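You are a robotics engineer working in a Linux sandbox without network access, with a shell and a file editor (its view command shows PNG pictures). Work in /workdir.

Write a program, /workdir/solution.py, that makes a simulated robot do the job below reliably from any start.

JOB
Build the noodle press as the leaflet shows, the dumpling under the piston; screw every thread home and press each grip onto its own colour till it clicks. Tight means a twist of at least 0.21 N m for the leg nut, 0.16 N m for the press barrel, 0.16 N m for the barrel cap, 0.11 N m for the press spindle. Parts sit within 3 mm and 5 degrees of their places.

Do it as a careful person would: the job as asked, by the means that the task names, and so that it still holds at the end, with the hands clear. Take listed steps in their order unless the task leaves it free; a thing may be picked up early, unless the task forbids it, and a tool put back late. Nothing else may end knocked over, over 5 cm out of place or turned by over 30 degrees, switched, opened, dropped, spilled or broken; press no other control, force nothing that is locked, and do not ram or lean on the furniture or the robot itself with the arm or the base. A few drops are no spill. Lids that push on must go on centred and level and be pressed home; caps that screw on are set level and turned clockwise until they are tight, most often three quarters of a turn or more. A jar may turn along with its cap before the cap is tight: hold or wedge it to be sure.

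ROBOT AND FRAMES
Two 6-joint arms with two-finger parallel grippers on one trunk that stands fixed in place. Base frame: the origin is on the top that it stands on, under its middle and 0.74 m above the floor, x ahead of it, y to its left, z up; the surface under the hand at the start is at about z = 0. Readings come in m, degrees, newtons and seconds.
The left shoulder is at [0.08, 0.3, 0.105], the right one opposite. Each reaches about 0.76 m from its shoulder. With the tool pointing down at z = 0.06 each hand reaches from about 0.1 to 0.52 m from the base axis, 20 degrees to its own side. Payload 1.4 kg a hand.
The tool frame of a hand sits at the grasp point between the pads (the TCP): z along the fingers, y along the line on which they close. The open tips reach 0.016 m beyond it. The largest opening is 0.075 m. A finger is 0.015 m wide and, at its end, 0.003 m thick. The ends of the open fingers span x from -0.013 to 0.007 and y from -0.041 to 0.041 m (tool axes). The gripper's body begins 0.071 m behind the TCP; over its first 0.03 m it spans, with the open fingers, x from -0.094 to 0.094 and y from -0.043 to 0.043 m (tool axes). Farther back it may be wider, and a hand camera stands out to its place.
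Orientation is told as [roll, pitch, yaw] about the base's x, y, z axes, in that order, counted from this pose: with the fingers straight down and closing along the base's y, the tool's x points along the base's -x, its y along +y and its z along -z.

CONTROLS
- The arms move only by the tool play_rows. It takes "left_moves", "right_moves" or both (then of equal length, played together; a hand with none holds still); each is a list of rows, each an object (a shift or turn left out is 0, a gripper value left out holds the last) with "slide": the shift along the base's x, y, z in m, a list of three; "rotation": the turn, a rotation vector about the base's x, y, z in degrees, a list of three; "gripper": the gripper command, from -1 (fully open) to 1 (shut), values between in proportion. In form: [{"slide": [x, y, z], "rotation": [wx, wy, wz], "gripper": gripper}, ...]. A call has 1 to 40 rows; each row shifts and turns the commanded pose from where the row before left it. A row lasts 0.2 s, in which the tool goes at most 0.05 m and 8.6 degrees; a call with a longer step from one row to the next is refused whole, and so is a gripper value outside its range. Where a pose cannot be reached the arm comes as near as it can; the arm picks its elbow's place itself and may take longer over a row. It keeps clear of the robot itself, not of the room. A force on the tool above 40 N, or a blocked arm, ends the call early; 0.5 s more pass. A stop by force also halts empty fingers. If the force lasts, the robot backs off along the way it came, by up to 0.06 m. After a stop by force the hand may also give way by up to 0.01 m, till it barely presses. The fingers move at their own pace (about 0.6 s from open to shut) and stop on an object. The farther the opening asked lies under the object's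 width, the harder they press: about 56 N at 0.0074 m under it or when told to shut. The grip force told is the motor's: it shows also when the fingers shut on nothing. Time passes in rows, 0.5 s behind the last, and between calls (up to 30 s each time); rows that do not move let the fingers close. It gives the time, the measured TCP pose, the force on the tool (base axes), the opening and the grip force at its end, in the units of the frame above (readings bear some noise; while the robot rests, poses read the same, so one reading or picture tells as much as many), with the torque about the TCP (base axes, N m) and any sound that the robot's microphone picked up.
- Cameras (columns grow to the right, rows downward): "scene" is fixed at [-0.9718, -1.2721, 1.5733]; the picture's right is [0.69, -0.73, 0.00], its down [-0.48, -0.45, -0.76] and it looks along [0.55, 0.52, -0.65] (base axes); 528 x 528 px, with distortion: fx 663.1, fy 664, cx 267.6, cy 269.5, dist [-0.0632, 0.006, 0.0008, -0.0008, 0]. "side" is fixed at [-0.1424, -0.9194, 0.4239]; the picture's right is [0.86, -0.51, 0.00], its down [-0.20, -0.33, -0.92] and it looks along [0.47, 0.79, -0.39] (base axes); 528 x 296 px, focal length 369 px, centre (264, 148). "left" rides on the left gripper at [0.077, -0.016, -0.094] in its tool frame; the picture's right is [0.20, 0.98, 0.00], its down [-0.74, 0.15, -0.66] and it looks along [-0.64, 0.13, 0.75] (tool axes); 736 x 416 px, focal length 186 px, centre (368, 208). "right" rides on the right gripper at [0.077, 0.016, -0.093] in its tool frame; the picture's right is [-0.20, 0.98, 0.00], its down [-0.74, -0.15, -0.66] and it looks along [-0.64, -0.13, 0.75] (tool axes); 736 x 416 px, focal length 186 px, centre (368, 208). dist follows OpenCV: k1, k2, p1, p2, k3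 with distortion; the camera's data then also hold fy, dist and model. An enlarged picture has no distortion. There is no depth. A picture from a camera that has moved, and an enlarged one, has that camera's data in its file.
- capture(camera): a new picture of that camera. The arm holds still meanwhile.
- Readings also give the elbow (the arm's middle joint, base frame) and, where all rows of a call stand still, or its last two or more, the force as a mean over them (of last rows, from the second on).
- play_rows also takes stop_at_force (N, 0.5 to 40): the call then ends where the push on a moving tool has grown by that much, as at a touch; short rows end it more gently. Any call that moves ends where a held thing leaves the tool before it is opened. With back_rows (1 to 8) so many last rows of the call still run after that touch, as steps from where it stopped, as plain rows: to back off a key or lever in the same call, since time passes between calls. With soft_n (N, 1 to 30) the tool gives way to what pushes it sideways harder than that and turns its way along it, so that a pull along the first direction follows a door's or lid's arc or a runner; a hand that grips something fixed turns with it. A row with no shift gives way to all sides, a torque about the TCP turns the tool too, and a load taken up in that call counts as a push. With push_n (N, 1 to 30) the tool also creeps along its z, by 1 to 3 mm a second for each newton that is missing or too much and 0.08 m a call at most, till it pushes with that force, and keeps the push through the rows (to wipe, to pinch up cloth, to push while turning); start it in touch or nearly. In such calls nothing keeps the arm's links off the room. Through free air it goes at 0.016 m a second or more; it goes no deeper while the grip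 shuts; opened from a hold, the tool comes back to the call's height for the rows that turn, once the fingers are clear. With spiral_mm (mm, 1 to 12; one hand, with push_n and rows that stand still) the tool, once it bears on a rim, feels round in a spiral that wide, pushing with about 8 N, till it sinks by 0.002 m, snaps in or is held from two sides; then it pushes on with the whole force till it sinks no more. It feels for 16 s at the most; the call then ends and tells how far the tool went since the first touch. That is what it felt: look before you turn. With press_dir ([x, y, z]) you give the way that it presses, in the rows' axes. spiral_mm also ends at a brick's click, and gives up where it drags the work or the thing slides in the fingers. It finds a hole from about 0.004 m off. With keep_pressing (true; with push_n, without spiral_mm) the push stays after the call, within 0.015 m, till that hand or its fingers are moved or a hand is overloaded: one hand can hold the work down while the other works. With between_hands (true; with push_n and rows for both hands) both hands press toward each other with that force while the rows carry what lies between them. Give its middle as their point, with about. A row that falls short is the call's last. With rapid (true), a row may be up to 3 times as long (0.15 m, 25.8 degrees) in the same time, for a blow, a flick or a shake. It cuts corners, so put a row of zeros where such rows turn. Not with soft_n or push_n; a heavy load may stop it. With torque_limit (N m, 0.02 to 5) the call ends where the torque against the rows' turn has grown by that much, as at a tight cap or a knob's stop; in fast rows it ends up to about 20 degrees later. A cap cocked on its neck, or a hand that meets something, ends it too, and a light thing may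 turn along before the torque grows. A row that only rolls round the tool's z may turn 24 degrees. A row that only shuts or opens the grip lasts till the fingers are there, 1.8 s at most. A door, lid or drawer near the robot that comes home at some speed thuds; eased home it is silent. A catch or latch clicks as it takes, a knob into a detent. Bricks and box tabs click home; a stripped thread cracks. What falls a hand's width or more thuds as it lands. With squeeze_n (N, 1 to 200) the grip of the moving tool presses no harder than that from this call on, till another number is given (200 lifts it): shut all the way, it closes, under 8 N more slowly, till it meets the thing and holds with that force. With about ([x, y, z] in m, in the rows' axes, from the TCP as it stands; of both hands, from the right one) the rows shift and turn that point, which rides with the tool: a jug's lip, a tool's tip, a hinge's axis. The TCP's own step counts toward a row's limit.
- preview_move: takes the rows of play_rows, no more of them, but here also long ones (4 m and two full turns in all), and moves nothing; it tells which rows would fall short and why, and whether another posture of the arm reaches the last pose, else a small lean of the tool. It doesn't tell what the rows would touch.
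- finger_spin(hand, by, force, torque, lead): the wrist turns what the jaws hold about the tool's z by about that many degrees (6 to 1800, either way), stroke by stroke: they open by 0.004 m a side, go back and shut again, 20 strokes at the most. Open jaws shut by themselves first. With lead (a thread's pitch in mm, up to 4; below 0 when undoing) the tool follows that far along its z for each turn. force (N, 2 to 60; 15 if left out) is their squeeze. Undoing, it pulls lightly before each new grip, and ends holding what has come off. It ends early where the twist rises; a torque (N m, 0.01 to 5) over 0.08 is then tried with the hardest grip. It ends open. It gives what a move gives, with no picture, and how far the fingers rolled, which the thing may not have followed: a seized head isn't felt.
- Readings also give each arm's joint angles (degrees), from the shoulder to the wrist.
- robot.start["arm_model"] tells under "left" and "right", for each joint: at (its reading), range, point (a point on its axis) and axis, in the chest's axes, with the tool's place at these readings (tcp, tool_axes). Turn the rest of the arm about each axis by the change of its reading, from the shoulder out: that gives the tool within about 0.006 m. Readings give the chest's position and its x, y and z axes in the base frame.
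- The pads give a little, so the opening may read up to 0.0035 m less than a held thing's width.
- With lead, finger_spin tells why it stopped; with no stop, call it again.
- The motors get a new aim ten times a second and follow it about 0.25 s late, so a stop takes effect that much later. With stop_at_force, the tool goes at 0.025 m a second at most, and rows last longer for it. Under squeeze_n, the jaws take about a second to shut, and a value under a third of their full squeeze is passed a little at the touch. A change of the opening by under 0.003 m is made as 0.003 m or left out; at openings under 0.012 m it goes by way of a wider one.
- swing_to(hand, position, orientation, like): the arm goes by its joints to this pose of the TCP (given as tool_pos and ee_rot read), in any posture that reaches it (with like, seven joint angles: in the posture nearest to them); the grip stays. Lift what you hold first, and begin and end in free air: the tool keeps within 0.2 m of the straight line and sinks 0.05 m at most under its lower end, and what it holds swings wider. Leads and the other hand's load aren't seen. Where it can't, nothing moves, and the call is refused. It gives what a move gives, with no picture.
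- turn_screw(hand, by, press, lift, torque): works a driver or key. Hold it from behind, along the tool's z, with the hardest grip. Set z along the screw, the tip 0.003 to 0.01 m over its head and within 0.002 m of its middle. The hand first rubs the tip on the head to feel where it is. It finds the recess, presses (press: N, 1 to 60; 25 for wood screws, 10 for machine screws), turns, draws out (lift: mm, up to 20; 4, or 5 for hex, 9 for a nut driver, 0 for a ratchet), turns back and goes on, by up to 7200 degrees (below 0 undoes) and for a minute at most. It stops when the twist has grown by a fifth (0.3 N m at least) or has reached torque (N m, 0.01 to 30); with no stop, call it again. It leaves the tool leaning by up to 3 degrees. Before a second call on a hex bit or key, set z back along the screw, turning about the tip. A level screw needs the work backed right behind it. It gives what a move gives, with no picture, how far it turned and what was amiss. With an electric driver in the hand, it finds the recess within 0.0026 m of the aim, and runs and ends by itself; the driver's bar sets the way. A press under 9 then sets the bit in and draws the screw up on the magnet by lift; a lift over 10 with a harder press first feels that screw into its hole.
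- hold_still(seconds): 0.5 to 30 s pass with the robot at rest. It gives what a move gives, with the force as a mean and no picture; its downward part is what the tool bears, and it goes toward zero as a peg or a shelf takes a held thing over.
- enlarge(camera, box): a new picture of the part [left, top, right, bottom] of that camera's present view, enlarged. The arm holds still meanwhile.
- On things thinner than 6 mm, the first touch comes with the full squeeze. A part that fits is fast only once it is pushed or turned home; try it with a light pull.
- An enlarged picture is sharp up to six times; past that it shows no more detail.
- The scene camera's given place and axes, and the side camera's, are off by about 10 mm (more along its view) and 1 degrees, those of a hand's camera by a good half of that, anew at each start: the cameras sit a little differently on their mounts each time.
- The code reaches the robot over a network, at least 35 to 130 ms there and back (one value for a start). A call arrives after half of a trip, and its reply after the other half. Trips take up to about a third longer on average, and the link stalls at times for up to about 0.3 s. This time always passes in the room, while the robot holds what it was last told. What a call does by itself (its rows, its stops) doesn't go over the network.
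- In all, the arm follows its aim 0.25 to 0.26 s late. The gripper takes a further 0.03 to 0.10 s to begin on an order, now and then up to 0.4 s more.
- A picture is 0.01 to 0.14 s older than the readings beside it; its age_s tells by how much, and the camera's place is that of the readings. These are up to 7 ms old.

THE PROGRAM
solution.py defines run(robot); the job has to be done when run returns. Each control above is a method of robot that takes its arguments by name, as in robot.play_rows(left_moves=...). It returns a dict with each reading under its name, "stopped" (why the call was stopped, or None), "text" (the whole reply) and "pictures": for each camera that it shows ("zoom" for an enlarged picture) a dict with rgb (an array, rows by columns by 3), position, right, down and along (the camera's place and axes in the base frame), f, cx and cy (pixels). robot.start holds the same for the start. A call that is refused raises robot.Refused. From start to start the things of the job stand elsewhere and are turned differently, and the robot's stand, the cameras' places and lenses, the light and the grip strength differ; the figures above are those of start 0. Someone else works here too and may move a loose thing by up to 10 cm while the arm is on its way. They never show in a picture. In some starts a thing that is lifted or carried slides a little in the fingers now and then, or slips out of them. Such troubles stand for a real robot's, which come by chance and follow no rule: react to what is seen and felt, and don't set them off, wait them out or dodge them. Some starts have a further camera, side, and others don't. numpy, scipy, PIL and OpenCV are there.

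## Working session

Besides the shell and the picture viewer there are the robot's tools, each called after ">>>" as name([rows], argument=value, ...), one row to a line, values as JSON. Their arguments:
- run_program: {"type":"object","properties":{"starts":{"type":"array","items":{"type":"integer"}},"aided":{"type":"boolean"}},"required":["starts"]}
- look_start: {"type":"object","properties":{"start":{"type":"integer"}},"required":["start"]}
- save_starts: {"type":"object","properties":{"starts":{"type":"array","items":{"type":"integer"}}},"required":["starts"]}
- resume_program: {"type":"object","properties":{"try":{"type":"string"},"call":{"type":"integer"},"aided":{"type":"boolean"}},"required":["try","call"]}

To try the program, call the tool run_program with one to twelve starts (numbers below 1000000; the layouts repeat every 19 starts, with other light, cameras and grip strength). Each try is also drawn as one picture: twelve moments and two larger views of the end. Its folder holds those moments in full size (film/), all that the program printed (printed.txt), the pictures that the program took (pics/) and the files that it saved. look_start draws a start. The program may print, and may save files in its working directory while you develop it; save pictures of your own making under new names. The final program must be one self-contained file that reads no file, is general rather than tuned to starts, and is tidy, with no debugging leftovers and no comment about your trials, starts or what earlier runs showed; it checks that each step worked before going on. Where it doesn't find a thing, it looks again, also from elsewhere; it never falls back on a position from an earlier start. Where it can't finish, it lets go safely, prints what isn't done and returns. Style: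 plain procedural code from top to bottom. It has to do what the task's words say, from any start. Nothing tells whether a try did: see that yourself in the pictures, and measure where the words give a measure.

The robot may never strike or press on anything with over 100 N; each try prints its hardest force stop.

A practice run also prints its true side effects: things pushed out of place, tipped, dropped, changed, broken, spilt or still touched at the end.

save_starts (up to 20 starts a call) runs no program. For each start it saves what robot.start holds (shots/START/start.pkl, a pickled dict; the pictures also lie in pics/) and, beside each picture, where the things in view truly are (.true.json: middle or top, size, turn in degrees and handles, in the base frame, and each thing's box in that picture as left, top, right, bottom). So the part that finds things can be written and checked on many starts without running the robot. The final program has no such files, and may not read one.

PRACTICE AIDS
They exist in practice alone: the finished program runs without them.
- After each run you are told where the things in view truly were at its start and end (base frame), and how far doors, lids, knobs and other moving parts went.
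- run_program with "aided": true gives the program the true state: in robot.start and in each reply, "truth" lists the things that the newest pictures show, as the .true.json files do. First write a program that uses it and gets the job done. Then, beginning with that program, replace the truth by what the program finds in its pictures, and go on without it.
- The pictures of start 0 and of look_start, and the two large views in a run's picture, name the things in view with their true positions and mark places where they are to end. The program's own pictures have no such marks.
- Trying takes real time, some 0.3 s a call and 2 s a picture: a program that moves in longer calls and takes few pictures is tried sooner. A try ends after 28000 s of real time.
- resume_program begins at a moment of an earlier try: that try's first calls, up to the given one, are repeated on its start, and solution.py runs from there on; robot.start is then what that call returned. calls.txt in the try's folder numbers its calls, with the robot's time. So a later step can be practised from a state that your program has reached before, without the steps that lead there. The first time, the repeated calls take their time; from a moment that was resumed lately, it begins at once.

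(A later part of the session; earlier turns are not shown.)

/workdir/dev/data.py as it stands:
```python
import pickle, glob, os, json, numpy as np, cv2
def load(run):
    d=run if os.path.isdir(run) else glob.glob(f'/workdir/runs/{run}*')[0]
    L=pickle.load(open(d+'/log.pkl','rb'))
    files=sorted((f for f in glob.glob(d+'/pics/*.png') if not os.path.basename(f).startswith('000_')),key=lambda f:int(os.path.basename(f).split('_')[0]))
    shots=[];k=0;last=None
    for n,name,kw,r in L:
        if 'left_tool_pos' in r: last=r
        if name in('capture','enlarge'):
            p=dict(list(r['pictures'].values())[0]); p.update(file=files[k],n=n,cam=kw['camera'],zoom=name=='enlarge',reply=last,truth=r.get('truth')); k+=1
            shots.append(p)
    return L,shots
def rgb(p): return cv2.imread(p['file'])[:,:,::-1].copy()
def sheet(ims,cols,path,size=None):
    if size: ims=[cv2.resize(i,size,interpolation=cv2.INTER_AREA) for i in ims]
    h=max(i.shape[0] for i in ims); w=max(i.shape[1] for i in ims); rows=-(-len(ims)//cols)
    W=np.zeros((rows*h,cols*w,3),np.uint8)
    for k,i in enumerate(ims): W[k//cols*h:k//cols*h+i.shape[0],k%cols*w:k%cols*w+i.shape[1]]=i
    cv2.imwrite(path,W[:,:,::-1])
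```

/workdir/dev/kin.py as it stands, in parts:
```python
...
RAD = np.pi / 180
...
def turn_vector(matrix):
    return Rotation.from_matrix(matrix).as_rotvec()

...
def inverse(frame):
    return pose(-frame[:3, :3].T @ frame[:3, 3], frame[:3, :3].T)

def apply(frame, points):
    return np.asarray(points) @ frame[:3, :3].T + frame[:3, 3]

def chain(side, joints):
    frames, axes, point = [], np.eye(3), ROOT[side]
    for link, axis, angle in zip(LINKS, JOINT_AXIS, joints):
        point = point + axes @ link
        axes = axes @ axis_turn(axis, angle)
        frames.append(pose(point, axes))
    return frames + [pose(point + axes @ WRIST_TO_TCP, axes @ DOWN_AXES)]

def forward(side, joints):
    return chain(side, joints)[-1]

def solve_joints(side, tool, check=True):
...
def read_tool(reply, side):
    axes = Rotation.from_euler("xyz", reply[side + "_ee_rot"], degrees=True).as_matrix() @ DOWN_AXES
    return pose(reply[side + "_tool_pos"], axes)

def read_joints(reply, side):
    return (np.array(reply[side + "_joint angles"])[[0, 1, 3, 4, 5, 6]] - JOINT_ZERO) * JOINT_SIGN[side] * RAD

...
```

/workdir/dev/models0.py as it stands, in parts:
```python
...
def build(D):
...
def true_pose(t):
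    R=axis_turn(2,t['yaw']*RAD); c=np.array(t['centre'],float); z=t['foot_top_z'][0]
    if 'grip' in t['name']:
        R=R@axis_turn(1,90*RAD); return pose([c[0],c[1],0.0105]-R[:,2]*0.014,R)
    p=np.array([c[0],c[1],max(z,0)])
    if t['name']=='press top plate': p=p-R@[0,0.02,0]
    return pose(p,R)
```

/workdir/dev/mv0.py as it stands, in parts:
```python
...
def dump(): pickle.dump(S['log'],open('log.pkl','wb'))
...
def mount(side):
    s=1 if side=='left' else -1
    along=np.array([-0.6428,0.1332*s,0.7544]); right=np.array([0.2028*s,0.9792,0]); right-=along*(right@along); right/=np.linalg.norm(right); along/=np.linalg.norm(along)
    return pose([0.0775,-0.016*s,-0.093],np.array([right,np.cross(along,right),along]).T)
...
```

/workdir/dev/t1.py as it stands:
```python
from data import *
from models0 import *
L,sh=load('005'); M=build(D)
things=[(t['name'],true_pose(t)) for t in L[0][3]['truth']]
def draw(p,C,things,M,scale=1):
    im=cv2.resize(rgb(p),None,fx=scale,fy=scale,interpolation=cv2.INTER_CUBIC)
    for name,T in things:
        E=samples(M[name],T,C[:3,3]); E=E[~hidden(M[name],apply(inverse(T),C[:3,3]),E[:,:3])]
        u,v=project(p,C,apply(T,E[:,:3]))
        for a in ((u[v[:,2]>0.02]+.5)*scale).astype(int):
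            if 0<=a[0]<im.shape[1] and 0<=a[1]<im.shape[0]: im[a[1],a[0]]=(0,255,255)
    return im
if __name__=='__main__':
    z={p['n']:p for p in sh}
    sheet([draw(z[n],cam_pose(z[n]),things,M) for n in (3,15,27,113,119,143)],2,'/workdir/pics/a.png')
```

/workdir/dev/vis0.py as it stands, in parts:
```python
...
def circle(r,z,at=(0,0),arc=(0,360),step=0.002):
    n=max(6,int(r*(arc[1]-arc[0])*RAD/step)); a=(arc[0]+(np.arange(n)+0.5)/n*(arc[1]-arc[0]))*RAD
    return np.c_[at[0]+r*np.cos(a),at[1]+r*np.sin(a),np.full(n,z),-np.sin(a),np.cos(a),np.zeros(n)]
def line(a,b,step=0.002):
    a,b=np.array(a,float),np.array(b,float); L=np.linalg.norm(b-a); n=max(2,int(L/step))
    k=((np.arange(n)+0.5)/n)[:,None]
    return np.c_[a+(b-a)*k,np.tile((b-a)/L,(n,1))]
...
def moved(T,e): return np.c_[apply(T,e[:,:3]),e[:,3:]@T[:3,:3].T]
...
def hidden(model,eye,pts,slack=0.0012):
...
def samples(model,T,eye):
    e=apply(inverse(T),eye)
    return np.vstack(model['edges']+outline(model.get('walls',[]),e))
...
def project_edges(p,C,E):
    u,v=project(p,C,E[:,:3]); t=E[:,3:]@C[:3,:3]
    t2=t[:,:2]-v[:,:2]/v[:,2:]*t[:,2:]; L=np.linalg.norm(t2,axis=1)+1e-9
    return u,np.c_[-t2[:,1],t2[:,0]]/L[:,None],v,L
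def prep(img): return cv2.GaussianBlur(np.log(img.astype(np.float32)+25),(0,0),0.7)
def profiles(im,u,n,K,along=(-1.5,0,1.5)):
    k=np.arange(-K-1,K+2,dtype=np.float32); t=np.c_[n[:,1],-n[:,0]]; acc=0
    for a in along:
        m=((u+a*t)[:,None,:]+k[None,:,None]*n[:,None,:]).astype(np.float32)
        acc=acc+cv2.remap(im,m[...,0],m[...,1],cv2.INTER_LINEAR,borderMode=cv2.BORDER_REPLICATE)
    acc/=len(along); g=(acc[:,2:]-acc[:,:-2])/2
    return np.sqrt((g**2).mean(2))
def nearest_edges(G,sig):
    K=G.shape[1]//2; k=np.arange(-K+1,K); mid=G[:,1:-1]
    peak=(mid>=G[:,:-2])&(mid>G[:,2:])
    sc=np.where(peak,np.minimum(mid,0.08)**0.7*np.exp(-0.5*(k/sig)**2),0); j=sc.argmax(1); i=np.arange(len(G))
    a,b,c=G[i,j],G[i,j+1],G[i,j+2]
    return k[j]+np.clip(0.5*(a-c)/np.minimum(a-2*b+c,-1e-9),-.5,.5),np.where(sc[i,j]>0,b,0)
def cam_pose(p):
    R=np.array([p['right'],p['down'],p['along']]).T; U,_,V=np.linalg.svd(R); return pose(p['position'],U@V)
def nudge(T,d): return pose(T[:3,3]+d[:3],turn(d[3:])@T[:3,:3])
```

View /workdir/pics/a.png

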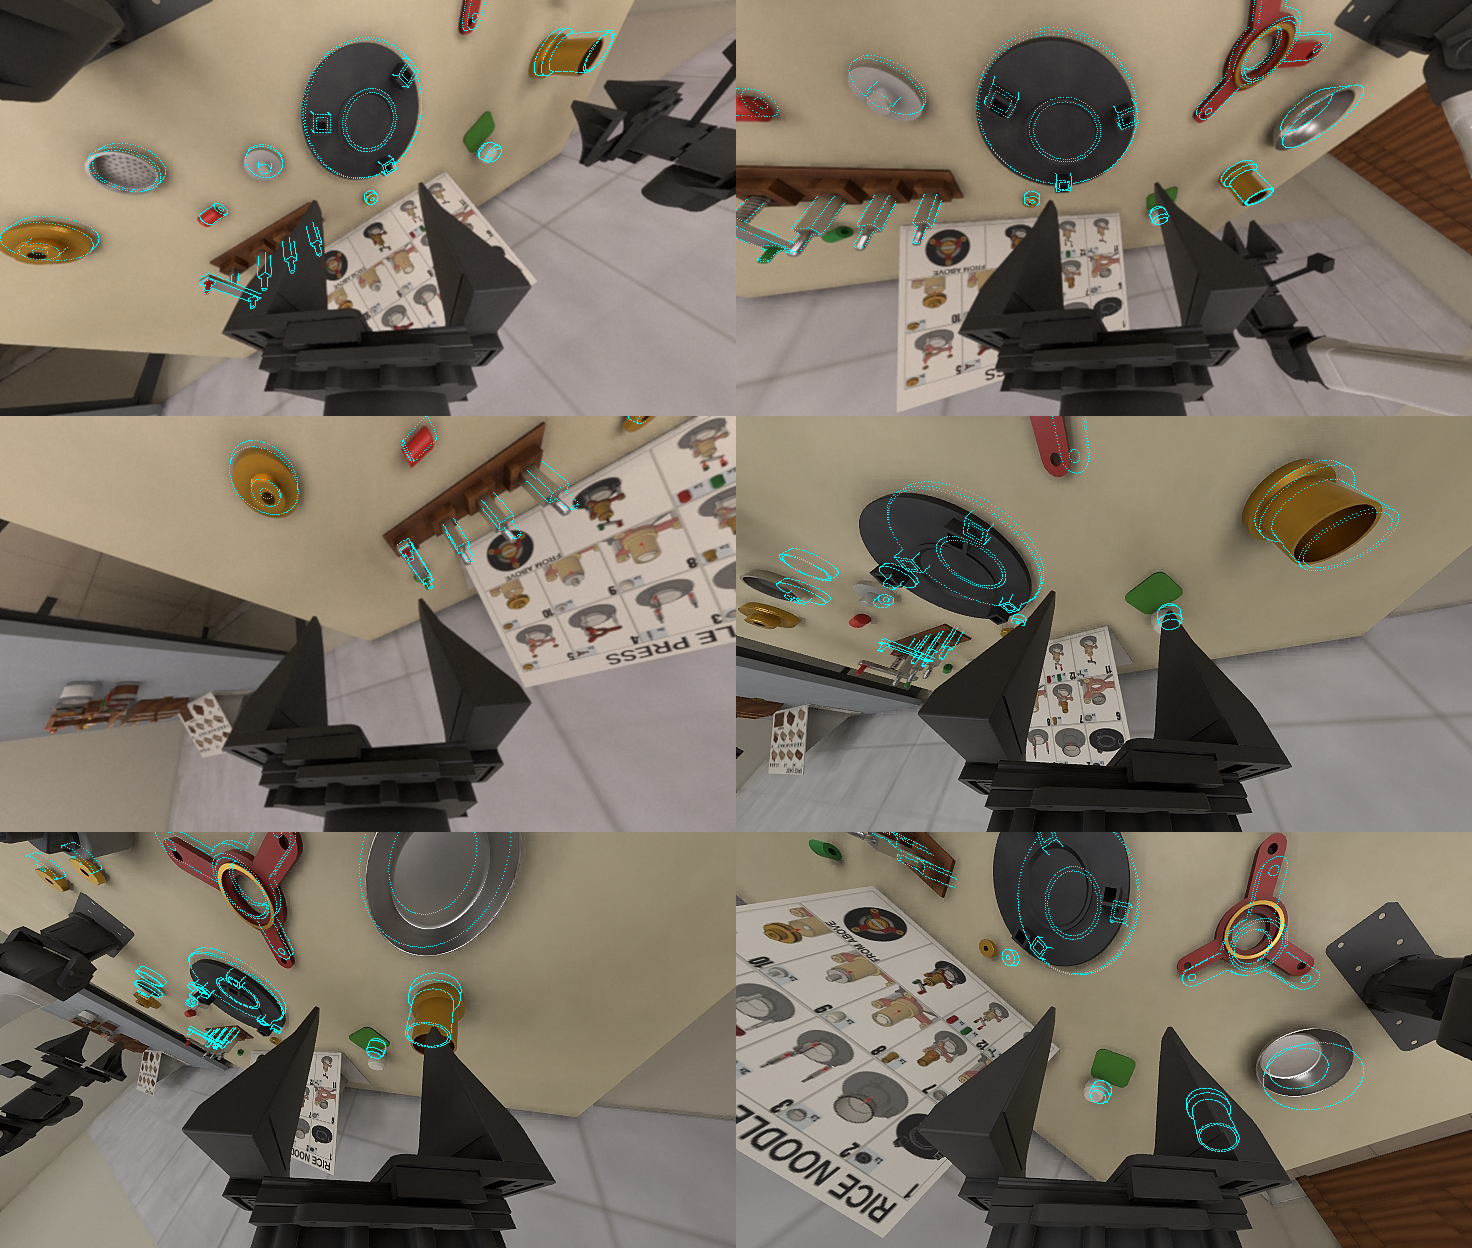

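```bash
cd /workdir/dev; cat > ba.py <<'EOF'
from data import *
from models0 import *
import pickle
np.set_printoptions(precision=3,suppress=True,linewidth=170)
L,sh=load('005'); M=build(D)
things=[(t['name'],true_pose(t)) for t in L[0][3]['truth']]
views=[]
for p in sh:
    if not p['zoom']: views.append([p])
    else: views[-1].append(p)
MASK={}
for s in ROOT:
    ims=np.array([rgb(v[0]).max(2) for v in views if v[0]['cam']==s])
    MASK[s]=cv2.dilate((np.percentile(ims,80,axis=0)<95).astype(np.uint8),np.ones((7,7)))
def gather(p,C,things,M,maxd=0.6):
    out=[]
    eye=C[:3,3]
    for k,(name,T) in enumerate(things):
        if np.linalg.norm(T[:3,3]-eye)>maxd: continue
        E=samples(M[name],T,eye); Ew=moved(T,E); idx=np.arange(len(E))
        u,n,v,Lt=project_edges(p,C,Ew)
        ok=(v[:,2]>0.03)&(u[:,0]>4)&(u[:,0]<731)&(u[:,1]>4)&(u[:,1]<411)
        if not ok.any(): continue
        uw=np.clip((186*v[:,:2]/v[:,2:]+[368,208]),0,[735,415]).astype(int)
        ok&=MASK[p['cam']][uw[:,1],uw[:,0]]==0
        for nm2,T2 in things:
            if ok.any() and np.linalg.norm(T2[:3,3]-T[:3,3])<0.25:
                Ti=inverse(T2); ok[ok]=~hidden(M[nm2],apply(Ti,eye),apply(Ti,Ew[ok,:3]))
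        if ok.any(): out.append((k,idx[ok],Ew[ok]))
    return out
def jac(p,C,P,n):
    v=apply(inverse(C),P); a=np.c_[n,-(n*v[:,:2]).sum(1)/v[:,2]]*p['f']/v[:,2:]
    return a@C[:3,:3].T
def fit_cam(p,im,C,E,sigs):
    for sig in sigs:
        u,n,v,_=project_edges(p,C,E); G=profiles(im,u,n,int(2.5*sig)+2); d,g=nearest_edges(G,sig)
        a=jac(p,C,E[:,:3],n); J=-np.c_[a,np.cross(E[:,:3]-C[:3,3],a)]
        w0=np.clip((g-0.012)/0.05,0,1); x=np.zeros(6)
        for it in range(4):
            w=w0/(1+((d-J@x)/(sig*0.5))**2)
            x=np.linalg.solve(J.T@(J*w[:,None])+np.eye(6)*1e3,J.T@(w*d))
        C=nudge(C,x)
    return C,(w0*np.exp(-0.5*((d-J@x)/0.7)**2)).mean()
if __name__=='__main__':
    rng=np.random.default_rng(0); res=[]; prev={}
    for v in views:
        p=v[0]; im=prep(rgb(p)); C0=cam_pose(p); E=np.vstack([g[2] for g in gather(p,C0,things,M)])
        best=None
        starts=[C0]+[C0@dd for dd in prev.get(p['cam'],[])[-6:]]+[nudge(C0,np.r_[rng.normal(0,.007,3),rng.normal(0,.03,3)]) for _ in range(14)]
        for C in starts:
            C,s=fit_cam(p,im,C,E[::3],[10,8,6,4,3,2,2,1.5])
            if best is None or s>best[1]: best=(C,s)
        C=best[0]; E=np.vstack([g[2] for g in gather(p,C,things,M)]); C,s=fit_cam(p,im,C,E,[3,2,1.5,1.5])
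        dd=inverse(C0)@C; prev.setdefault(p['cam'],[]).append(dd)
        print(p['n'],p['cam'],round(s,2),(C[:3,3]-C0[:3,3])*1000,turn_vector(C[:3,:3]@C0[:3,:3].T)/RAD)
        res.append(C)
    pickle.dump(res,open('cams0.pkl','wb'))
EOF
time python3 ba.py
```

```text
3 right 0.54 [-8.981  2.317 -0.923] [ 0.438 -1.32   0.12 ]
6 right 0.6 [-5.527  5.042  5.463] [ 0.978 -1.581  0.558]
9 right 0.57 [-8.347  1.617  3.008] [ 0.539 -1.863  0.167]
12 right 0.56 [-6.489 -3.799  1.841] [ 0.391 -0.795 -0.228]
15 right 0.48 [-6.778  0.525  0.333] [ 0.223 -0.172  0.31 ]
18 right 0.5 [-10.637   3.27   -4.553] [-0.557 -2.225  0.169]
21 right 0.52 [-10.276   5.556  -1.964] [ 0.327 -1.237  0.218]
24 right 0.56 [-5.894 -3.578 -1.302] [ 0.533 -0.171  0.057]
27 right 0.58 [-8.972  2.541 -1.384] [-0.079 -1.074  0.249]
30 right 0.57 [-7.972  1.527 -0.741] [-0.017 -0.662  0.054]
33 right 0.58 [-9.864  5.149 -0.841] [-0.842 -2.569  0.356]
36 right 0.63 [-8.959  4.834  2.013] [ 0.271 -1.711  0.288]
39 right 0.57 [-9.547  6.726 -2.612] [ 0.5   -1.831  0.274]
42 right 0.53 [-8.07  -0.849  0.608] [ 0.221 -0.479 -0.086]
45 right 0.57 [-10.081   3.973  -1.898] [ 0.384 -1.801  0.491]
48 right 0.55 [-4.47  -3.613 -2.352] [ 0.441 -0.284  0.395]
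51 right 0.51 [-11.765  -2.029  -3.192] [-0.738 -1.123  0.01 ]
54 right 0.57 [-9.772  5.672 -1.931] [ 0.327 -1.625  0.421]
57 right 0.53 [-8.182  2.457 -0.058] [ 0.401 -0.209  0.419]
60 right 0.53 [-12.188   1.098  -0.474] [ 0.075 -1.582 -0.186]
63 right 0.62 [-11.112   2.586   9.171] [ 0.859 -2.345  0.423]
66 right 0.54 [-6.903  2.961  2.036] [ 0.197 -1.965  0.468]
69 right 0.53 [-6.327  2.336 -0.716] [ 0.683 -0.962 -0.041]
72 right 0.58 [-5.805  6.008  4.433] [ 0.954 -1.663  0.488]
75 right 0.56 [-7.885 -3.327 -0.607] [ 0.118 -0.795  0.078]
78 right 0.58 [-9.748  5.694 -1.846] [ 0.074 -1.817  0.283]
81 right 0.52 [-7.938 -2.049 -2.638] [ 0.451 -0.502  0.636]
84 right 0.51 [-10.608  -3.073  -0.84 ] [-0.564 -1.435  0.183]
87 right 0.54 [-5.584 -3.78  -3.002] [ 0.048 -1.445  0.141]
90 right 0.57 [-6.121 -0.708 -0.344] [-0.076 -0.387  0.474]
93 right 0.57 [-13.856   4.677  -4.888] [-0.148 -2.139  0.341]
96 right 0.48 [-9.542 -0.553 -0.783] [-0.487 -1.135 -0.011]
99 right 0.59 [-9.217  4.63  -0.104] [ 0.207 -1.807  0.361]
102 right 0.61 [-6.09  -3.983 -1.578] [ 0.122 -0.726  0.113]
105 right 0.57 [-7.061  4.462  1.977] [ 0.787 -1.455  0.287]
108 right 0.55 [-7.27  -4.216  1.473] [-0.208 -1.095 -0.012]
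113 left 0.55 [ 7.911 -2.496 -5.576] [ 4.366  0.685 -0.371]
116 left 0.66 [ 2.672 -0.148 -5.121] [ 4.36   0.95  -0.019]
119 left 0.58 [  6.289 -10.236   0.453] [ 1.815  3.556 -0.7  ]
122 left 0.34 [  6.098 -11.93    9.088] [6.18  2.445 1.18 ]
125 left 0.59 [  5.862 -11.078   1.552] [ 1.669  3.428 -0.674]
128 left 0.35 [13.79   9.522 -2.015] [ 2.241  1.922 -1.006]
131 left 0.6 [ 1.922 -4.497 -1.74 ] [ 3.429  2.395 -0.725]
134 left 0.57 [11.235 -4.75  -8.169] [ 4.402  1.257 -0.379]
137 left 0.58 [ 12.099   0.724 -14.863] [ 3.27   2.971 -0.001]
140 left 0.69 [ 9.801  1.015 -7.046] [ 2.195  3.373 -0.13 ]
143 left 0.63 [ 11.482  -7.477 -15.058] [ 4.667  1.389 -0.431]
146 left 0.58 [ 9.64  -2.125 -3.184] [ 3.724  1.817 -0.601]
149 left 0.65 [-3.012  2.056 -5.262] [4.876 0.544 0.119]
152 left 0.62 [ 8.658 -3.803 -2.923] [ 4.39   1.491 -0.81 ]
155 left 0.61 [-0.525 -5.556 -3.956] [ 3.145  2.478 -0.253]
158 left 0.59 [ 12.272  -4.041 -11.37 ] [ 4.522  1.081 -0.142]
161 left 0.58 [ 8.976 -4.483 -2.618] [ 3.617  1.339 -1.182]
164 left 0.51 [ 7.427 -2.351 -7.003] [ 4.54   0.147 -0.293]
167 left 0.55 [ 4.934 -4.948 -3.892] [3.868 2.147 0.08 ]
170 left 0.51 [13.196 -5.14  -5.236] [1.075 3.86  0.503]
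173 left 0.52 [13.658  1.529 -9.073] [ 4.729 -0.043 -0.486]
176 left 0.65 [ 1.411 -5.069 -1.744] [ 3.83   1.706 -0.708]
179 left 0.59 [ 6.52  -3.567 -4.552] [ 4.536 -0.255 -1.004]
182 left 0.65 [-0.129 -3.197 -3.373] [ 4.301  1.071 -0.239]
185 left 0.55 [ 8.79  -7.379  0.285] [ 1.901  3.923 -0.063]
188 left 0.37 [-16.412  16.12    6.402] [ 3.521 -5.288 -0.027]
191 left 0.6 [  0.246 -10.605  -3.567] [ 2.024  3.748 -0.33 ]
194 left 0.6 [ 5.763 -2.18  -3.571] [4.43  1.05  0.015]
197 left 0.62 [ 2.164 -4.668 -4.598] [3.971 1.917 0.139]
200 left 0.56 [  6.65  -11.116   1.055] [0.585 4.087 0.419]
203 left 0.4 [10.386 -5.411 -1.889] [ 3.609  2.389 -0.342]
206 left 0.61 [ -1.145  -3.137 -11.551] [-1.693  0.311 -0.821]
209 left 0.6 [ 3.535 -3.233 -1.089] [ 4.534  1.111 -0.43 ]
212 left 0.56 [12.71  -7.233 -5.606] [ 1.503  3.884 -0.38 ]
215 left 0.52 [ 11.813   3.609 -13.213] [ 4.45   2.032 -0.173]
218 left 0.59 [ 11.784  -3.761 -14.567] [ 4.363  1.18  -0.759]
real	0m24.856s
user	0m24.873s
sys	0m0.126s
```

```bash
cd /workdir/dev; sed -i 's|RAD/step))|RAD/step+.371))|; s|int(L/step))|int(L/step+.371))|' vis0.py; cat > ba2.py <<'EOF'
from ba import *
import sys
cams=pickle.load(open('cams0.pkl','rb')); D=dict(D); keys=list(D); D0=dict(D)
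T0=[t[1].copy() for t in things]
skip={122,128,188,203,206}
ims={p['n']:prep(rgb(p)).astype(np.float16) for v in views for p in v}
nv,no,nd=len(views),len(things),len(keys); N=nv*6+no*3+nd+2
off=np.zeros(2)
for it,sig in enumerate([4,3,3,2.5,2,2,1.5,1.5,1.2,1.2]):
    M=build(D); Md=[build({**D,k:D[k]+1e-7}) for k in keys]
    dep={name:[j for j in range(nd) if not np.array_equal(samples(Md[j][name],np.eye(4),np.array([.2,.1,.3])),samples(M[name],np.eye(4),np.array([.2,.1,.3])))] for name in M}
    H=np.zeros((N,N)); b=np.zeros(N); rs=[]
    for i,v in enumerate(views):
        if v[0]['n'] in skip: continue
        C=cams[i]
        for p0 in v:
            p=dict(p0); p['cx']+=off[0]; p['cy']+=off[1]
            im=ims[p['n']].astype(np.float32)
            for k,idx,E in gather(p,C,things,M,0.45):
                name,T=things[k]
                u,n,vv,_=project_edges(p,C,E); sg=sig*(1 if p['zoom'] else .7)
                d,g=nearest_edges(profiles(im,u,n,int(2.5*sg)+2),sg); a=jac(p,C,E[:,:3],n)
                cols=list(range(i*6,i*6+6))+list(range(nv*6+k*3,nv*6+k*3+3))+[N-2,N-1]
                J=[-a,-np.cross(E[:,:3]-C[:3,3],a),a[:,:2],np.cross(E[:,:3]-T[:3,3],a)[:,2:],n]
                if p['zoom']:
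                  for j in dep[name]:
                    E2=samples(Md[j][name],T,C[:3,3])[idx]; J.append(((apply(T,E2[:,:3])-E[:,:3])*a).sum(1)[:,None]/1e-7); cols.append(nv*6+no*3+j)
                J=np.hstack(J); w=np.clip((g-0.012)/0.05,0,1)/(1+(d/(sg*.5))**2)
                H[np.ix_(cols,cols)]+=J.T@(J*w[:,None]); b[cols]+=J.T@(w*d); rs.append(np.abs(d[g>.04]))
    for i in range(nv*6): H[i,i]+=1e3
    for k in range(no):
        o=nv*6+k*3; e=np.r_[T0[k][:2,3]-things[k][1][:2,3],turn_vector(T0[k][:3,:3]@things[k][1][:3,:3].T)[2]]; w=np.array([1/.0003**2,1/.0003**2,1/.005**2])*30
        H[range(o,o+3),range(o,o+3)]+=w; b[o:o+3]+=w*e
    for j,k in enumerate(keys):
        o=nv*6+no*3+j; w=1/.001**2; H[o,o]+=w; b[o]+=w*(D0[k]-D[k])
    H[N-1,N-1]+=1;H[N-2,N-2]+=1
    x=np.linalg.solve(H,b)
    cams=[nudge(C,x[i*6:i*6+6]) for i,C in enumerate(cams)]
    for k in range(no):
        o=nv*6+k*3; things[k]=(things[k][0],nudge(things[k][1],np.array([x[o],x[o+1],0,0,0,x[o+2]])))
    for j,k in enumerate(keys): D[k]+=x[nv*6+no*3+j]
    off+=x[-2:]
    print(it,np.median(np.concatenate(rs)),off,flush=True)
print(', '.join(f'{k}={D[k]*1000:.2f}({D0[k]*1000:.1f})' for k in keys))
for k in range(no): print(things[k][0],(things[k][1][:3,3]-T0[k][:3,3])*1000,turn_vector(things[k][1][:3,:3]@T0[k][:3,:3].T)[2]/RAD)
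pickle.dump((cams,things,D,off),open('ba2.pkl','wb'))
EOF
time python3 ba2.py
cat > t2.py <<'EOF'
from t1 import *
import ba,sys
cams,things,D,off=pickle.load(open('ba2.pkl','rb')); M=build(D)
z={v[1]['n']:(v[1],C) for v,C in zip(ba.views,cams) if len(v)>1}
sheet([draw(*z[n],things,M,1.5)[60:560,300:800] for n in map(int,sys.argv[1:])],3,'/workdir/pics/a.png')
EOF
python3 t2.py 37 10 19 55 25 28 64 67 117 135 126 138
```

```text
0 0.6674717664718628 [ 0.026 -0.038]
1 0.35946647822856903 [ 0.021 -0.105]
2 0.3020327091217041 [ 0.021 -0.142]
3 0.28339284658432007 [ 0.018 -0.158]
4 0.27187711000442505 [ 0.016 -0.157]
5 0.2661423683166504 [ 0.017 -0.152]
6 0.2603514492511749 [ 0.017 -0.142]
7 0.2565597742795944 [ 0.018 -0.136]
8 0.25439611077308655 [ 0.018 -0.13 ]
9 0.2512397766113281 [ 0.019 -0.125]
b_h=13.30(14.0), b_rt=99.35(98.0), b_hs=13.33(12.0), b_ri=42.17(41.0), b_ro=46.39(46.0), b_rh=16.74(18.0), s_R=79.99(80.0), s_o=11.41(11.5), s_i=7.27(7.5), s_h=35.70(36.0), b_r=99.31(100.0), l_w=7.05(7.0), l_sh=70.35(72.0), l_r=3.94(4.0), l_h=94.95(96.0), l_rt=3.98(3.0), p_R=79.83(80.0), p_w=12.99(13.0), p_h=9.81(10.0), p_hole=4.74(4.8), p_hub=34.49(36.0), p_ro=31.67(30.5), p_ri=27.64(27.5), p_H=16.71(17.0), p_rb=20.73(21.0), p_zb=0.19(5.0), d_r=27.03(27.0), d_ri=24.47(24.0), d_h=14.56(15.0), pi_r=24.06(24.0), pi_h=9.94(8.0), pi_s=7.99(8.0), pi_st=6.97(7.0), pi_H=29.85(30.0), n_r=13.58(13.7), n_rt=12.80(12.8), n_h=14.18(14.0), n_i=4.01(4.0), ba_R=35.47(36.0), ba_h1=16.70(14.0), ba_h2=18.63(22.0), ba_r=27.46(28.0), ba_ri=24.69(25.0), ba_H=77.82(78.0), c_R=30.69(31.0), c_h=12.66(12.0), c_r=15.55(12.8), c_H=26.55(27.0), c_i=6.26(5.0), sp_z0=53.83(55.0), sp_z1=60.41(63.0), sp_L=51.68(52.0), sp_w=7.89(8.0), sp_x=42.08(43.0), sp_r=3.65(3.5), sp_H=78.32(79.0), sp_c=7.16(7.5), sp_s=5.94(5.0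), sp_r2=3.74(3.5), g_r=10.04(10.5), g_rt=10.02(8.5), g_c=27.83(26.0), g_H=27.84(28.0), g_i=8.33(4.0), di_R=55.77(55.0), di_H=26.73(29.0), di_r=38.24(39.0), di_z=2.16(2.0), di_ri=37.51(36.0), du_r=21.25(21.0), du_rt=16.44(16.0), du_H=35.77(36.0), du_c=7.74(8.0)
press base [-0.017  0.436  0.   ] 0.39014958371988023
noodle dish [0.17  0.123 0.   ] 0.0
press leg [0.095 0.05  0.   ] 0.025224341282360112
press leg [-0.006  0.034  0.   ] -0.003453829489624239
press leg [-0.061  0.037  0.   ] -0.011460774610068059
press top plate [-0.403 -0.089  0.   ] -0.33529284929053577
noodle die [ 0.048 -0.127  0.   ] 0.0
rice dumpling [ 0.238 -0.089  0.   ] 0.0
press piston [0.143 0.02  0.   ] 0.0
leg nut [ 0.09  -0.161  0.   ] 0.0
leg nut [-0.001 -0.     0.   ] 0.0
leg nut [-0.001 -0.017  0.   ] 0.0
press barrel [-0.134  0.054  0.   ] 0.0
barrel cap [-0.001 -0.11   0.   ] 0.0
press spindle [-0.127  0.015  0.   ] -0.1031541086911154
red spindle grip [-0.032 -0.175  0.   ] -0.02422111792172986
real	0m22.363s
user	0m22.084s
sys	0m0.420s
```

View /workdir/pics/a.png

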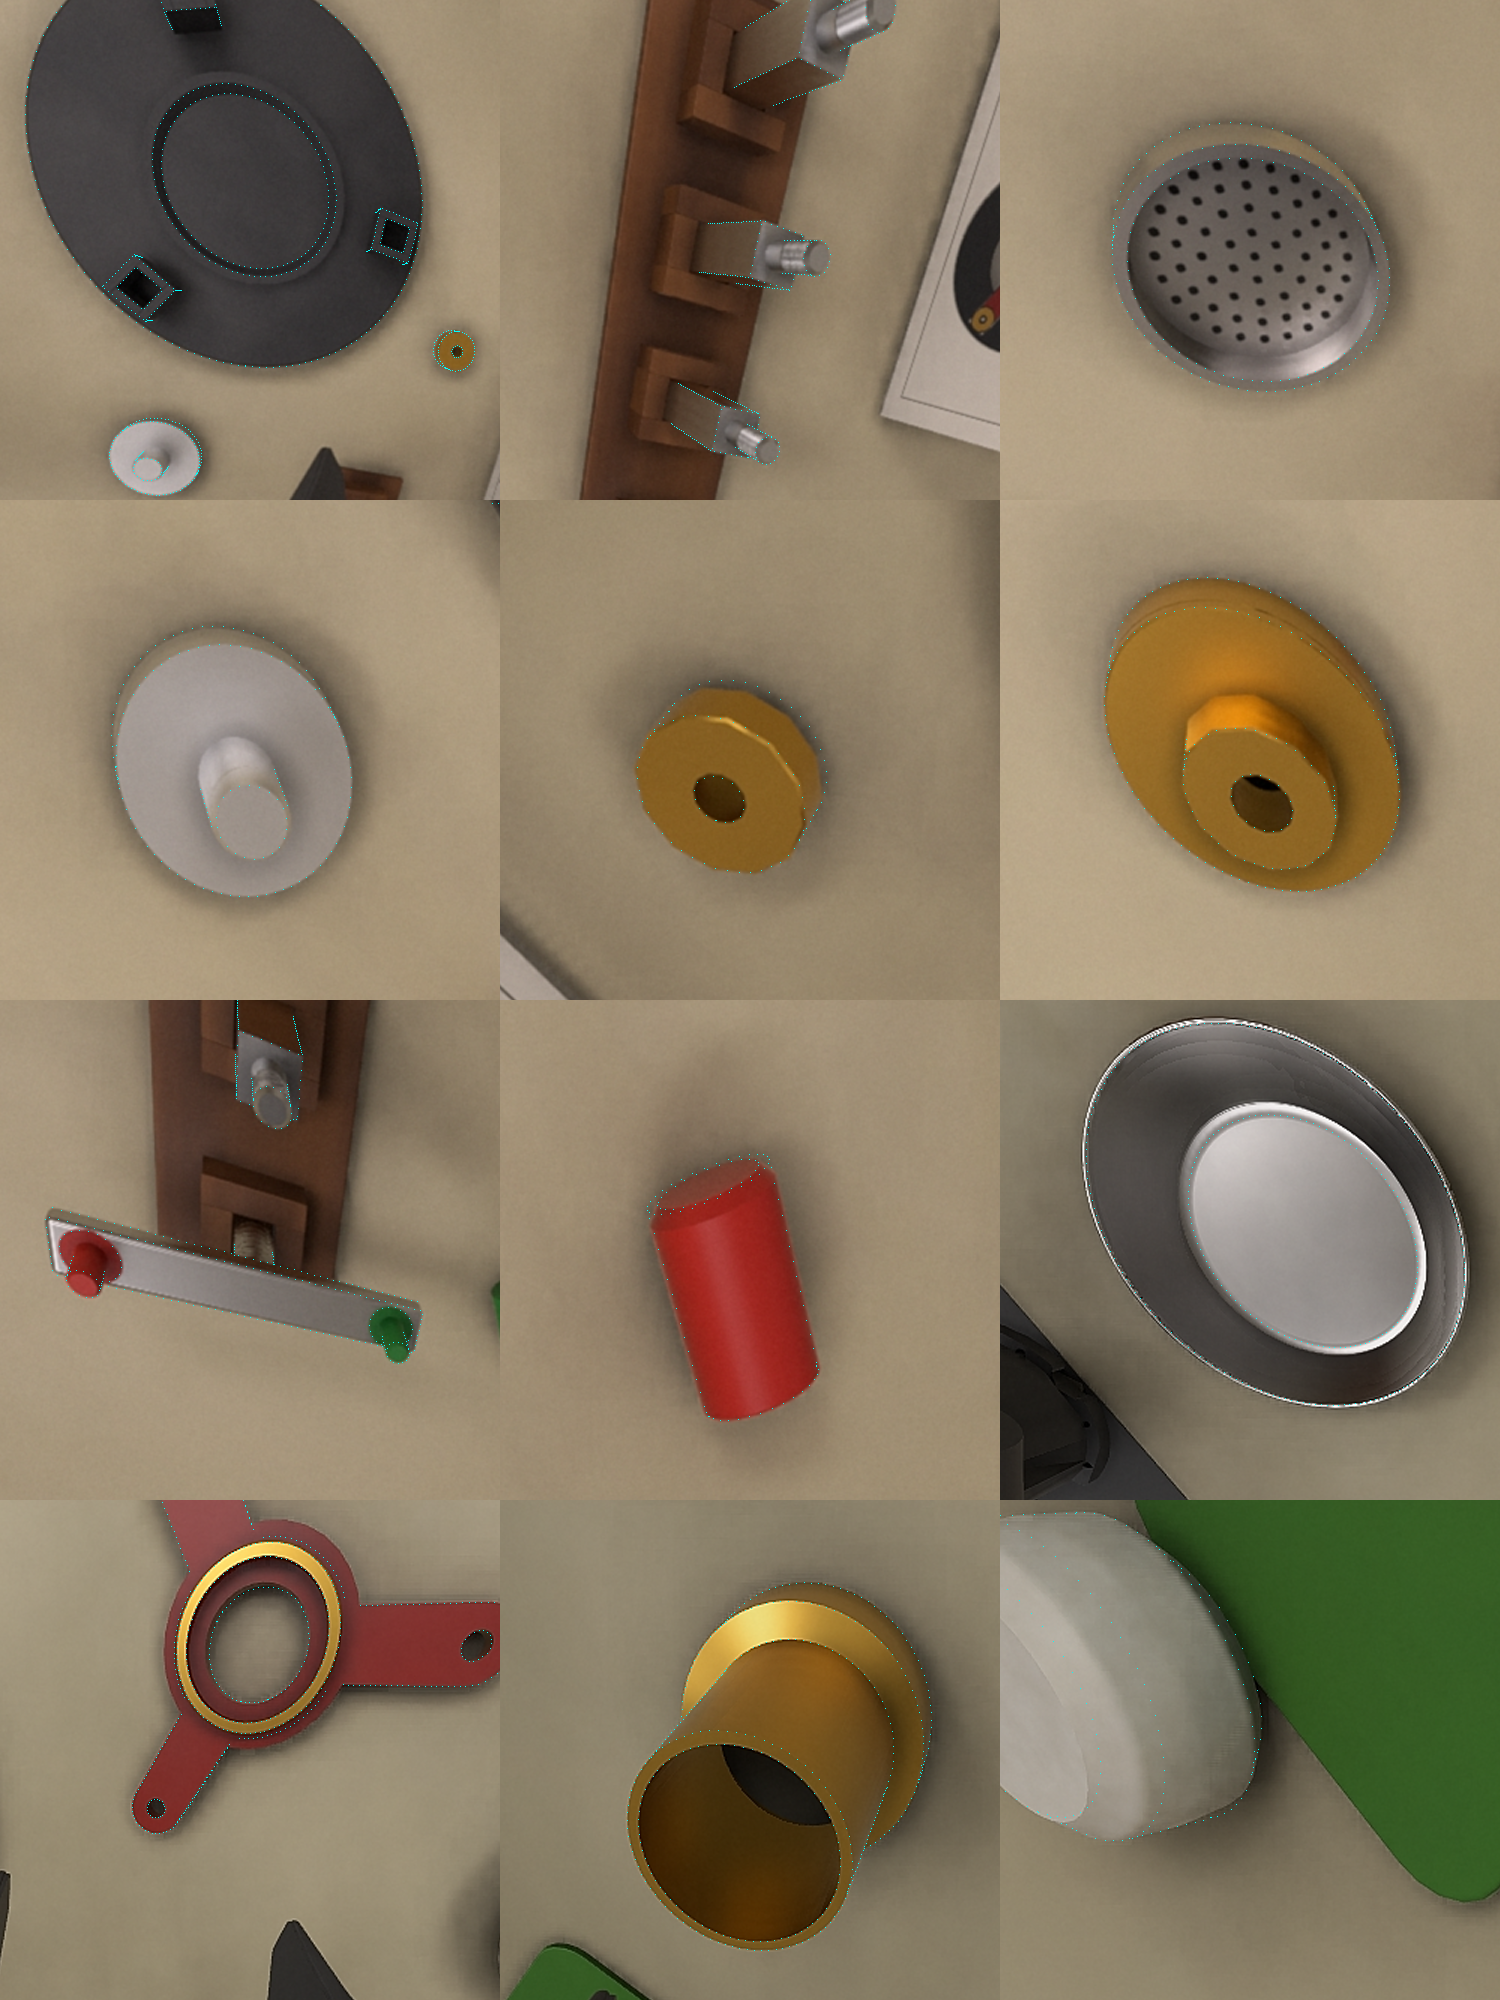

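```bash
cd /workdir/dev; cat > kerr.py <<'EOF'
from ba import *
from scipy.optimize import least_squares
cams,things,D,off=pickle.load(open('ba2.pkl','rb'))
skip={122,128,188,203,206}
def gravity(side,q):
    F=chain(side,q); tau=np.zeros(6)
    ms=[(1,apply(F[1],[0,0,0.132]),1.4),(2,apply(F[2],[0.13,0,0.05]),0.95),(3,apply(F[3],[0,0,-0.06]),0.4),(4,apply(F[4],[0,0,-0.01]),0.35),(5,apply(F[5],[-0.005,0,-0.07]),0.6)]
    for j in range(6):
        for k,p,m in ms:
            if k>=j: tau[j]+=np.cross(p-F[j][:3,3],[0,0,-9.81*m])@F[j][:3,JOINT_AXIS[j]]
    return tau
rec={}
for side in ROOT:
    R=[];prevq=None
    for v,C in zip(views,cams):
        p=v[0]
        if p['cam']!=side: continue
        q=read_joints(p['reply'],side); dq=np.sign(q-prevq) if prevq is not None else np.zeros(6); prevq=q
        if p['n'] in skip: continue
        q2=solve_joints(side,read_tool(p['reply'],side),False)
        R.append(((q+q2)/2,dq,gravity(side,q),C,cam_pose(p)))
    rec[side]=R
def fit(side,terms,show=True):
    R=rec[side]
    def feats(q,dq,tau): return {'off':np.ones(6),'grav':tau,'sgn':np.tanh(tau/0.05),'dir':dq,'lin':q,'sin':np.sin(q),'cos':np.cos(q),'sin2':np.sin(2*q),'cos2':np.cos(2*q)}
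    def res(x,raw=False):
        out=[]
        for q,dq,tau,C,C0 in R:
            f=feats(q,dq,tau); qq=q+sum(f[t]*x[6+6*i:12+6*i] for i,t in enumerate(terms))
            Cm=forward(side,qq)@nudge(mount(side),x[:6])
            out.append(np.r_[(C[:3,3]-Cm[:3,3])*1000,turn_vector(C[:3,:3]@Cm[:3,:3].T)/RAD*4])
        if raw: return np.array(out)
        return np.r_[np.ravel(out),x[:3]/0.005*.3,x[3:6]/0.01*.3,x[6:]/0.03*.3]
    s=least_squares(res,np.zeros(6+6*len(terms)),loss='soft_l1',f_scale=0.5); r=res(s.x,True)
    print(side,terms,'rms mm',np.sqrt((r[:,:3]**2).mean(0)),'deg',np.sqrt((r[:,3:]**2).mean(0))/4)
    if show:
        print('  mount',s.x[:3]*1000,s.x[3:6]/RAD)
        for i,t in enumerate(terms): print('  ',t,s.x[6+6*i:12+6*i]/RAD)
    return r
if __name__=='__main__':
  for side in ROOT:
    print(np.abs([r[2] for r in rec[side]]).max(0))
    for terms in (['off'],['off','grav'],['off','grav','sgn'],['off','grav','sgn','dir'],['off','grav','sgn','dir','lin'],['off','grav','sgn','dir','sin','cos']):
        fit(side,terms,len(terms)>2)
EOF
time python3 kerr.py
```

```text
[0.    6.868 5.2   0.633 0.228 0.012]Traceback (most recent call last):
  File "/workdir/dev/kerr.py", line 44, in <module>
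    fit(side,terms,len(terms)>2)
    ~~~^^^^^^^^^^^^^^^^^^^^^^^^^
  File "/workdir/dev/kerr.py", line 34, in fit
    s=least_squares(res,np.zeros(6+6*len(terms)),loss='soft_l1',f_scale=0.5); r=res(s.x,True)
    return func(*args, **kwargs)
    vector_fun = VectorFunction(
        fun_wrapped,
    ...<6 lines>...
        workers=workers
    )
    self._update_fun()
    ~~~~~~~~~~~~~~~~^^
    self.f = self.fun_wrapped(xp_copy(self.x))
             ~~~~~~~~~~~~~~~~^^^^^^^^^^^^^^^^^
    return np.atleast_1d(self.fun(x))
                         ~~~~~~~~^^^
    return self.f(x, *self.args, **self.kwargs)
           ~~~~~~^^^^^^^^^^^^^^^^^^^^^^^^^^^^^^
  File "/workdir/dev/kerr.py", line 30, in res
    Cm=forward(side,qq)@nudge(mount(side),x[:6])
                              ^^^^^
NameError: name 'mount' is not defined. Did you mean: 'round'?

real	0m2.026s
user	0m2.128s
sys	0m0.058s
```

```bash
cd /workdir/dev; sed -i '2i from mv0 import mount' kerr.py; time python3 kerr.py
```

```text
[0.    6.868 5.2   0.633 0.228 0.012]
left ['off'] rms mm [1.613 5.028 2.53 ] deg [0.358 0.21  0.14 ]
left ['off', 'grav'] rms mm [1.473 5.122 1.912] deg [0.361 0.286 0.145]
left ['off', 'grav', 'sgn'] rms mm [1.461 5.132 1.892] deg [0.363 0.284 0.146]
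  mount [-6.403 -3.394  7.074] [ 0.061 -0.171  0.146]
   off [-0.314  1.358 -2.119  2.13   2.712 -0.356]
   grav [-0.    -0.101  0.658  0.111 -0.959 -0.015]
   sgn [-0.     1.358 -2.119  0.037  0.167 -0.12 ]
left ['off', 'grav', 'sgn', 'dir'] rms mm [1.536 4.833 1.799] deg [0.348 0.299 0.16 ]
  mount [-6.137 -3.469  7.858] [ 0.028 -0.163  0.149]
   off [-0.282  1.408 -2.077  2.355  2.698 -0.371]
   grav [ 0.    -0.127  0.604  0.011 -1.065 -0.028]
   sgn [-0.     1.408 -2.077  0.026  0.181 -0.221]
   dir [-0.138  0.009 -0.044 -0.006 -0.031 -0.102]
left ['off', 'grav', 'sgn', 'dir', 'lin'] rms mm [1.413 4.227 1.832] deg [0.323 0.3   0.278]
  mount [-5.84  -3.541  6.829] [0.027 0.038 0.151]
   off [-0.559  2.064 -4.054  2.471  2.72  -0.377]
   grav [-0.    -0.405  1.465  0.822  6.241 -0.074]
   sgn [-0.     2.064 -4.054 -0.091  0.256 -1.439]
   dir [-0.059 -0.005 -0.026 -0.026 -0.057 -0.07 ]
   lin [-0.565  2.34   0.152  2.063  3.351 -0.131]
left ['off', 'grav', 'sgn', 'dir', 'sin', 'cos'] rms mm [1.213 4.13  1.886] deg [0.323 0.315 0.339]
  mount [-5.759 -3.655  6.232] [-0.011 -0.029  0.109]
   off [ 2.044  2.824 -5.409  0.623  2.864  0.015]
   grav [-0.    -0.249  1.599  0.474  5.455 -0.08 ]
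   sgn [ 0.     2.824 -5.409 -0.007  0.259 -1.443]
   dir [-0.023 -0.02  -0.035 -0.012 -0.091 -0.086]
   sin [-0.116  1.415  0.412  1.673  3.177 -0.059]
   cos [-2.842 -2.256  2.247  1.718 -0.143 -0.586]
[0.    7.35  5.108 0.607 0.213 0.012]
right ['off'] rms mm [1.535 2.001 1.127] deg [0.306 0.323 0.161]
right ['off', 'grav'] rms mm [1.432 2.1   0.829] deg [0.314 0.277 0.151]
right ['off', 'grav', 'sgn'] rms mm [1.407 2.101 0.824] deg [0.318 0.265 0.153]
  mount [ 5.465  1.219 -4.168] [-0.293  0.342 -0.047]
   off [-0.183 -0.763  1.152 -1.679  0.452  0.272]
   grav [-0.     0.074 -0.164  0.302  0.585  0.024]
   sgn [ 0.    -0.763  1.152  0.097  0.034  0.578]
right ['off', 'grav', 'sgn', 'dir'] rms mm [1.377 2.023 0.838] deg [0.323 0.262 0.135]
  mount [ 5.563  1.204 -4.025] [-0.301  0.296 -0.048]
   off [-0.172 -0.698  1.495 -1.646  0.448  0.282]
   grav [ 0.     0.049 -0.322  0.298 -0.115  0.018]
   sgn [-0.    -0.698  1.495  0.107  0.087  0.23 ]
   dir [ 0.023  0.054  0.019 -0.046 -0.062 -0.113]
right ['off', 'grav', 'sgn', 'dir', 'lin'] rms mm [1.173 1.644 0.825] deg [0.322 0.257 0.204]
  mount [ 5.272  1.302 -3.498] [-0.299  0.324 -0.055]
   off [-0.164 -1.242  1.626 -1.585  0.465  0.322]
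   grav [-0.     0.275 -0.389  0.137  0.332  0.037]
   sgn [-0.    -1.242  1.626  0.135  0.015  0.426]
   dir [-0.09   0.025  0.032 -0.035 -0.049 -0.127]
   lin [ 0.454 -1.698 -0.194 -0.257  0.071  0.029]
right ['off', 'grav', 'sgn', 'dir', 'sin', 'cos'] rms mm [1.213 1.661 0.814] deg [0.321 0.252 0.195]
  mount [ 5.4    1.304 -3.57 ] [-0.308  0.325 -0.051]
   off [ 0.127 -1.289  1.579 -0.921  1.335  0.284]
   grav [-0.     0.278 -0.433  0.185 -0.017  0.031]
   sgn [-0.    -1.289  1.579  0.126  0.017  0.281]
   dir [-0.088  0.024  0.029 -0.035 -0.058 -0.134]
   sin [ 0.524 -1.737 -0.161 -0.035 -0.063  0.   ]
   cos [-0.311  0.108  0.3   -0.657 -0.904  0.052]
real	0m26.986s
user	0m29.621s
sys	0m0.074s
```

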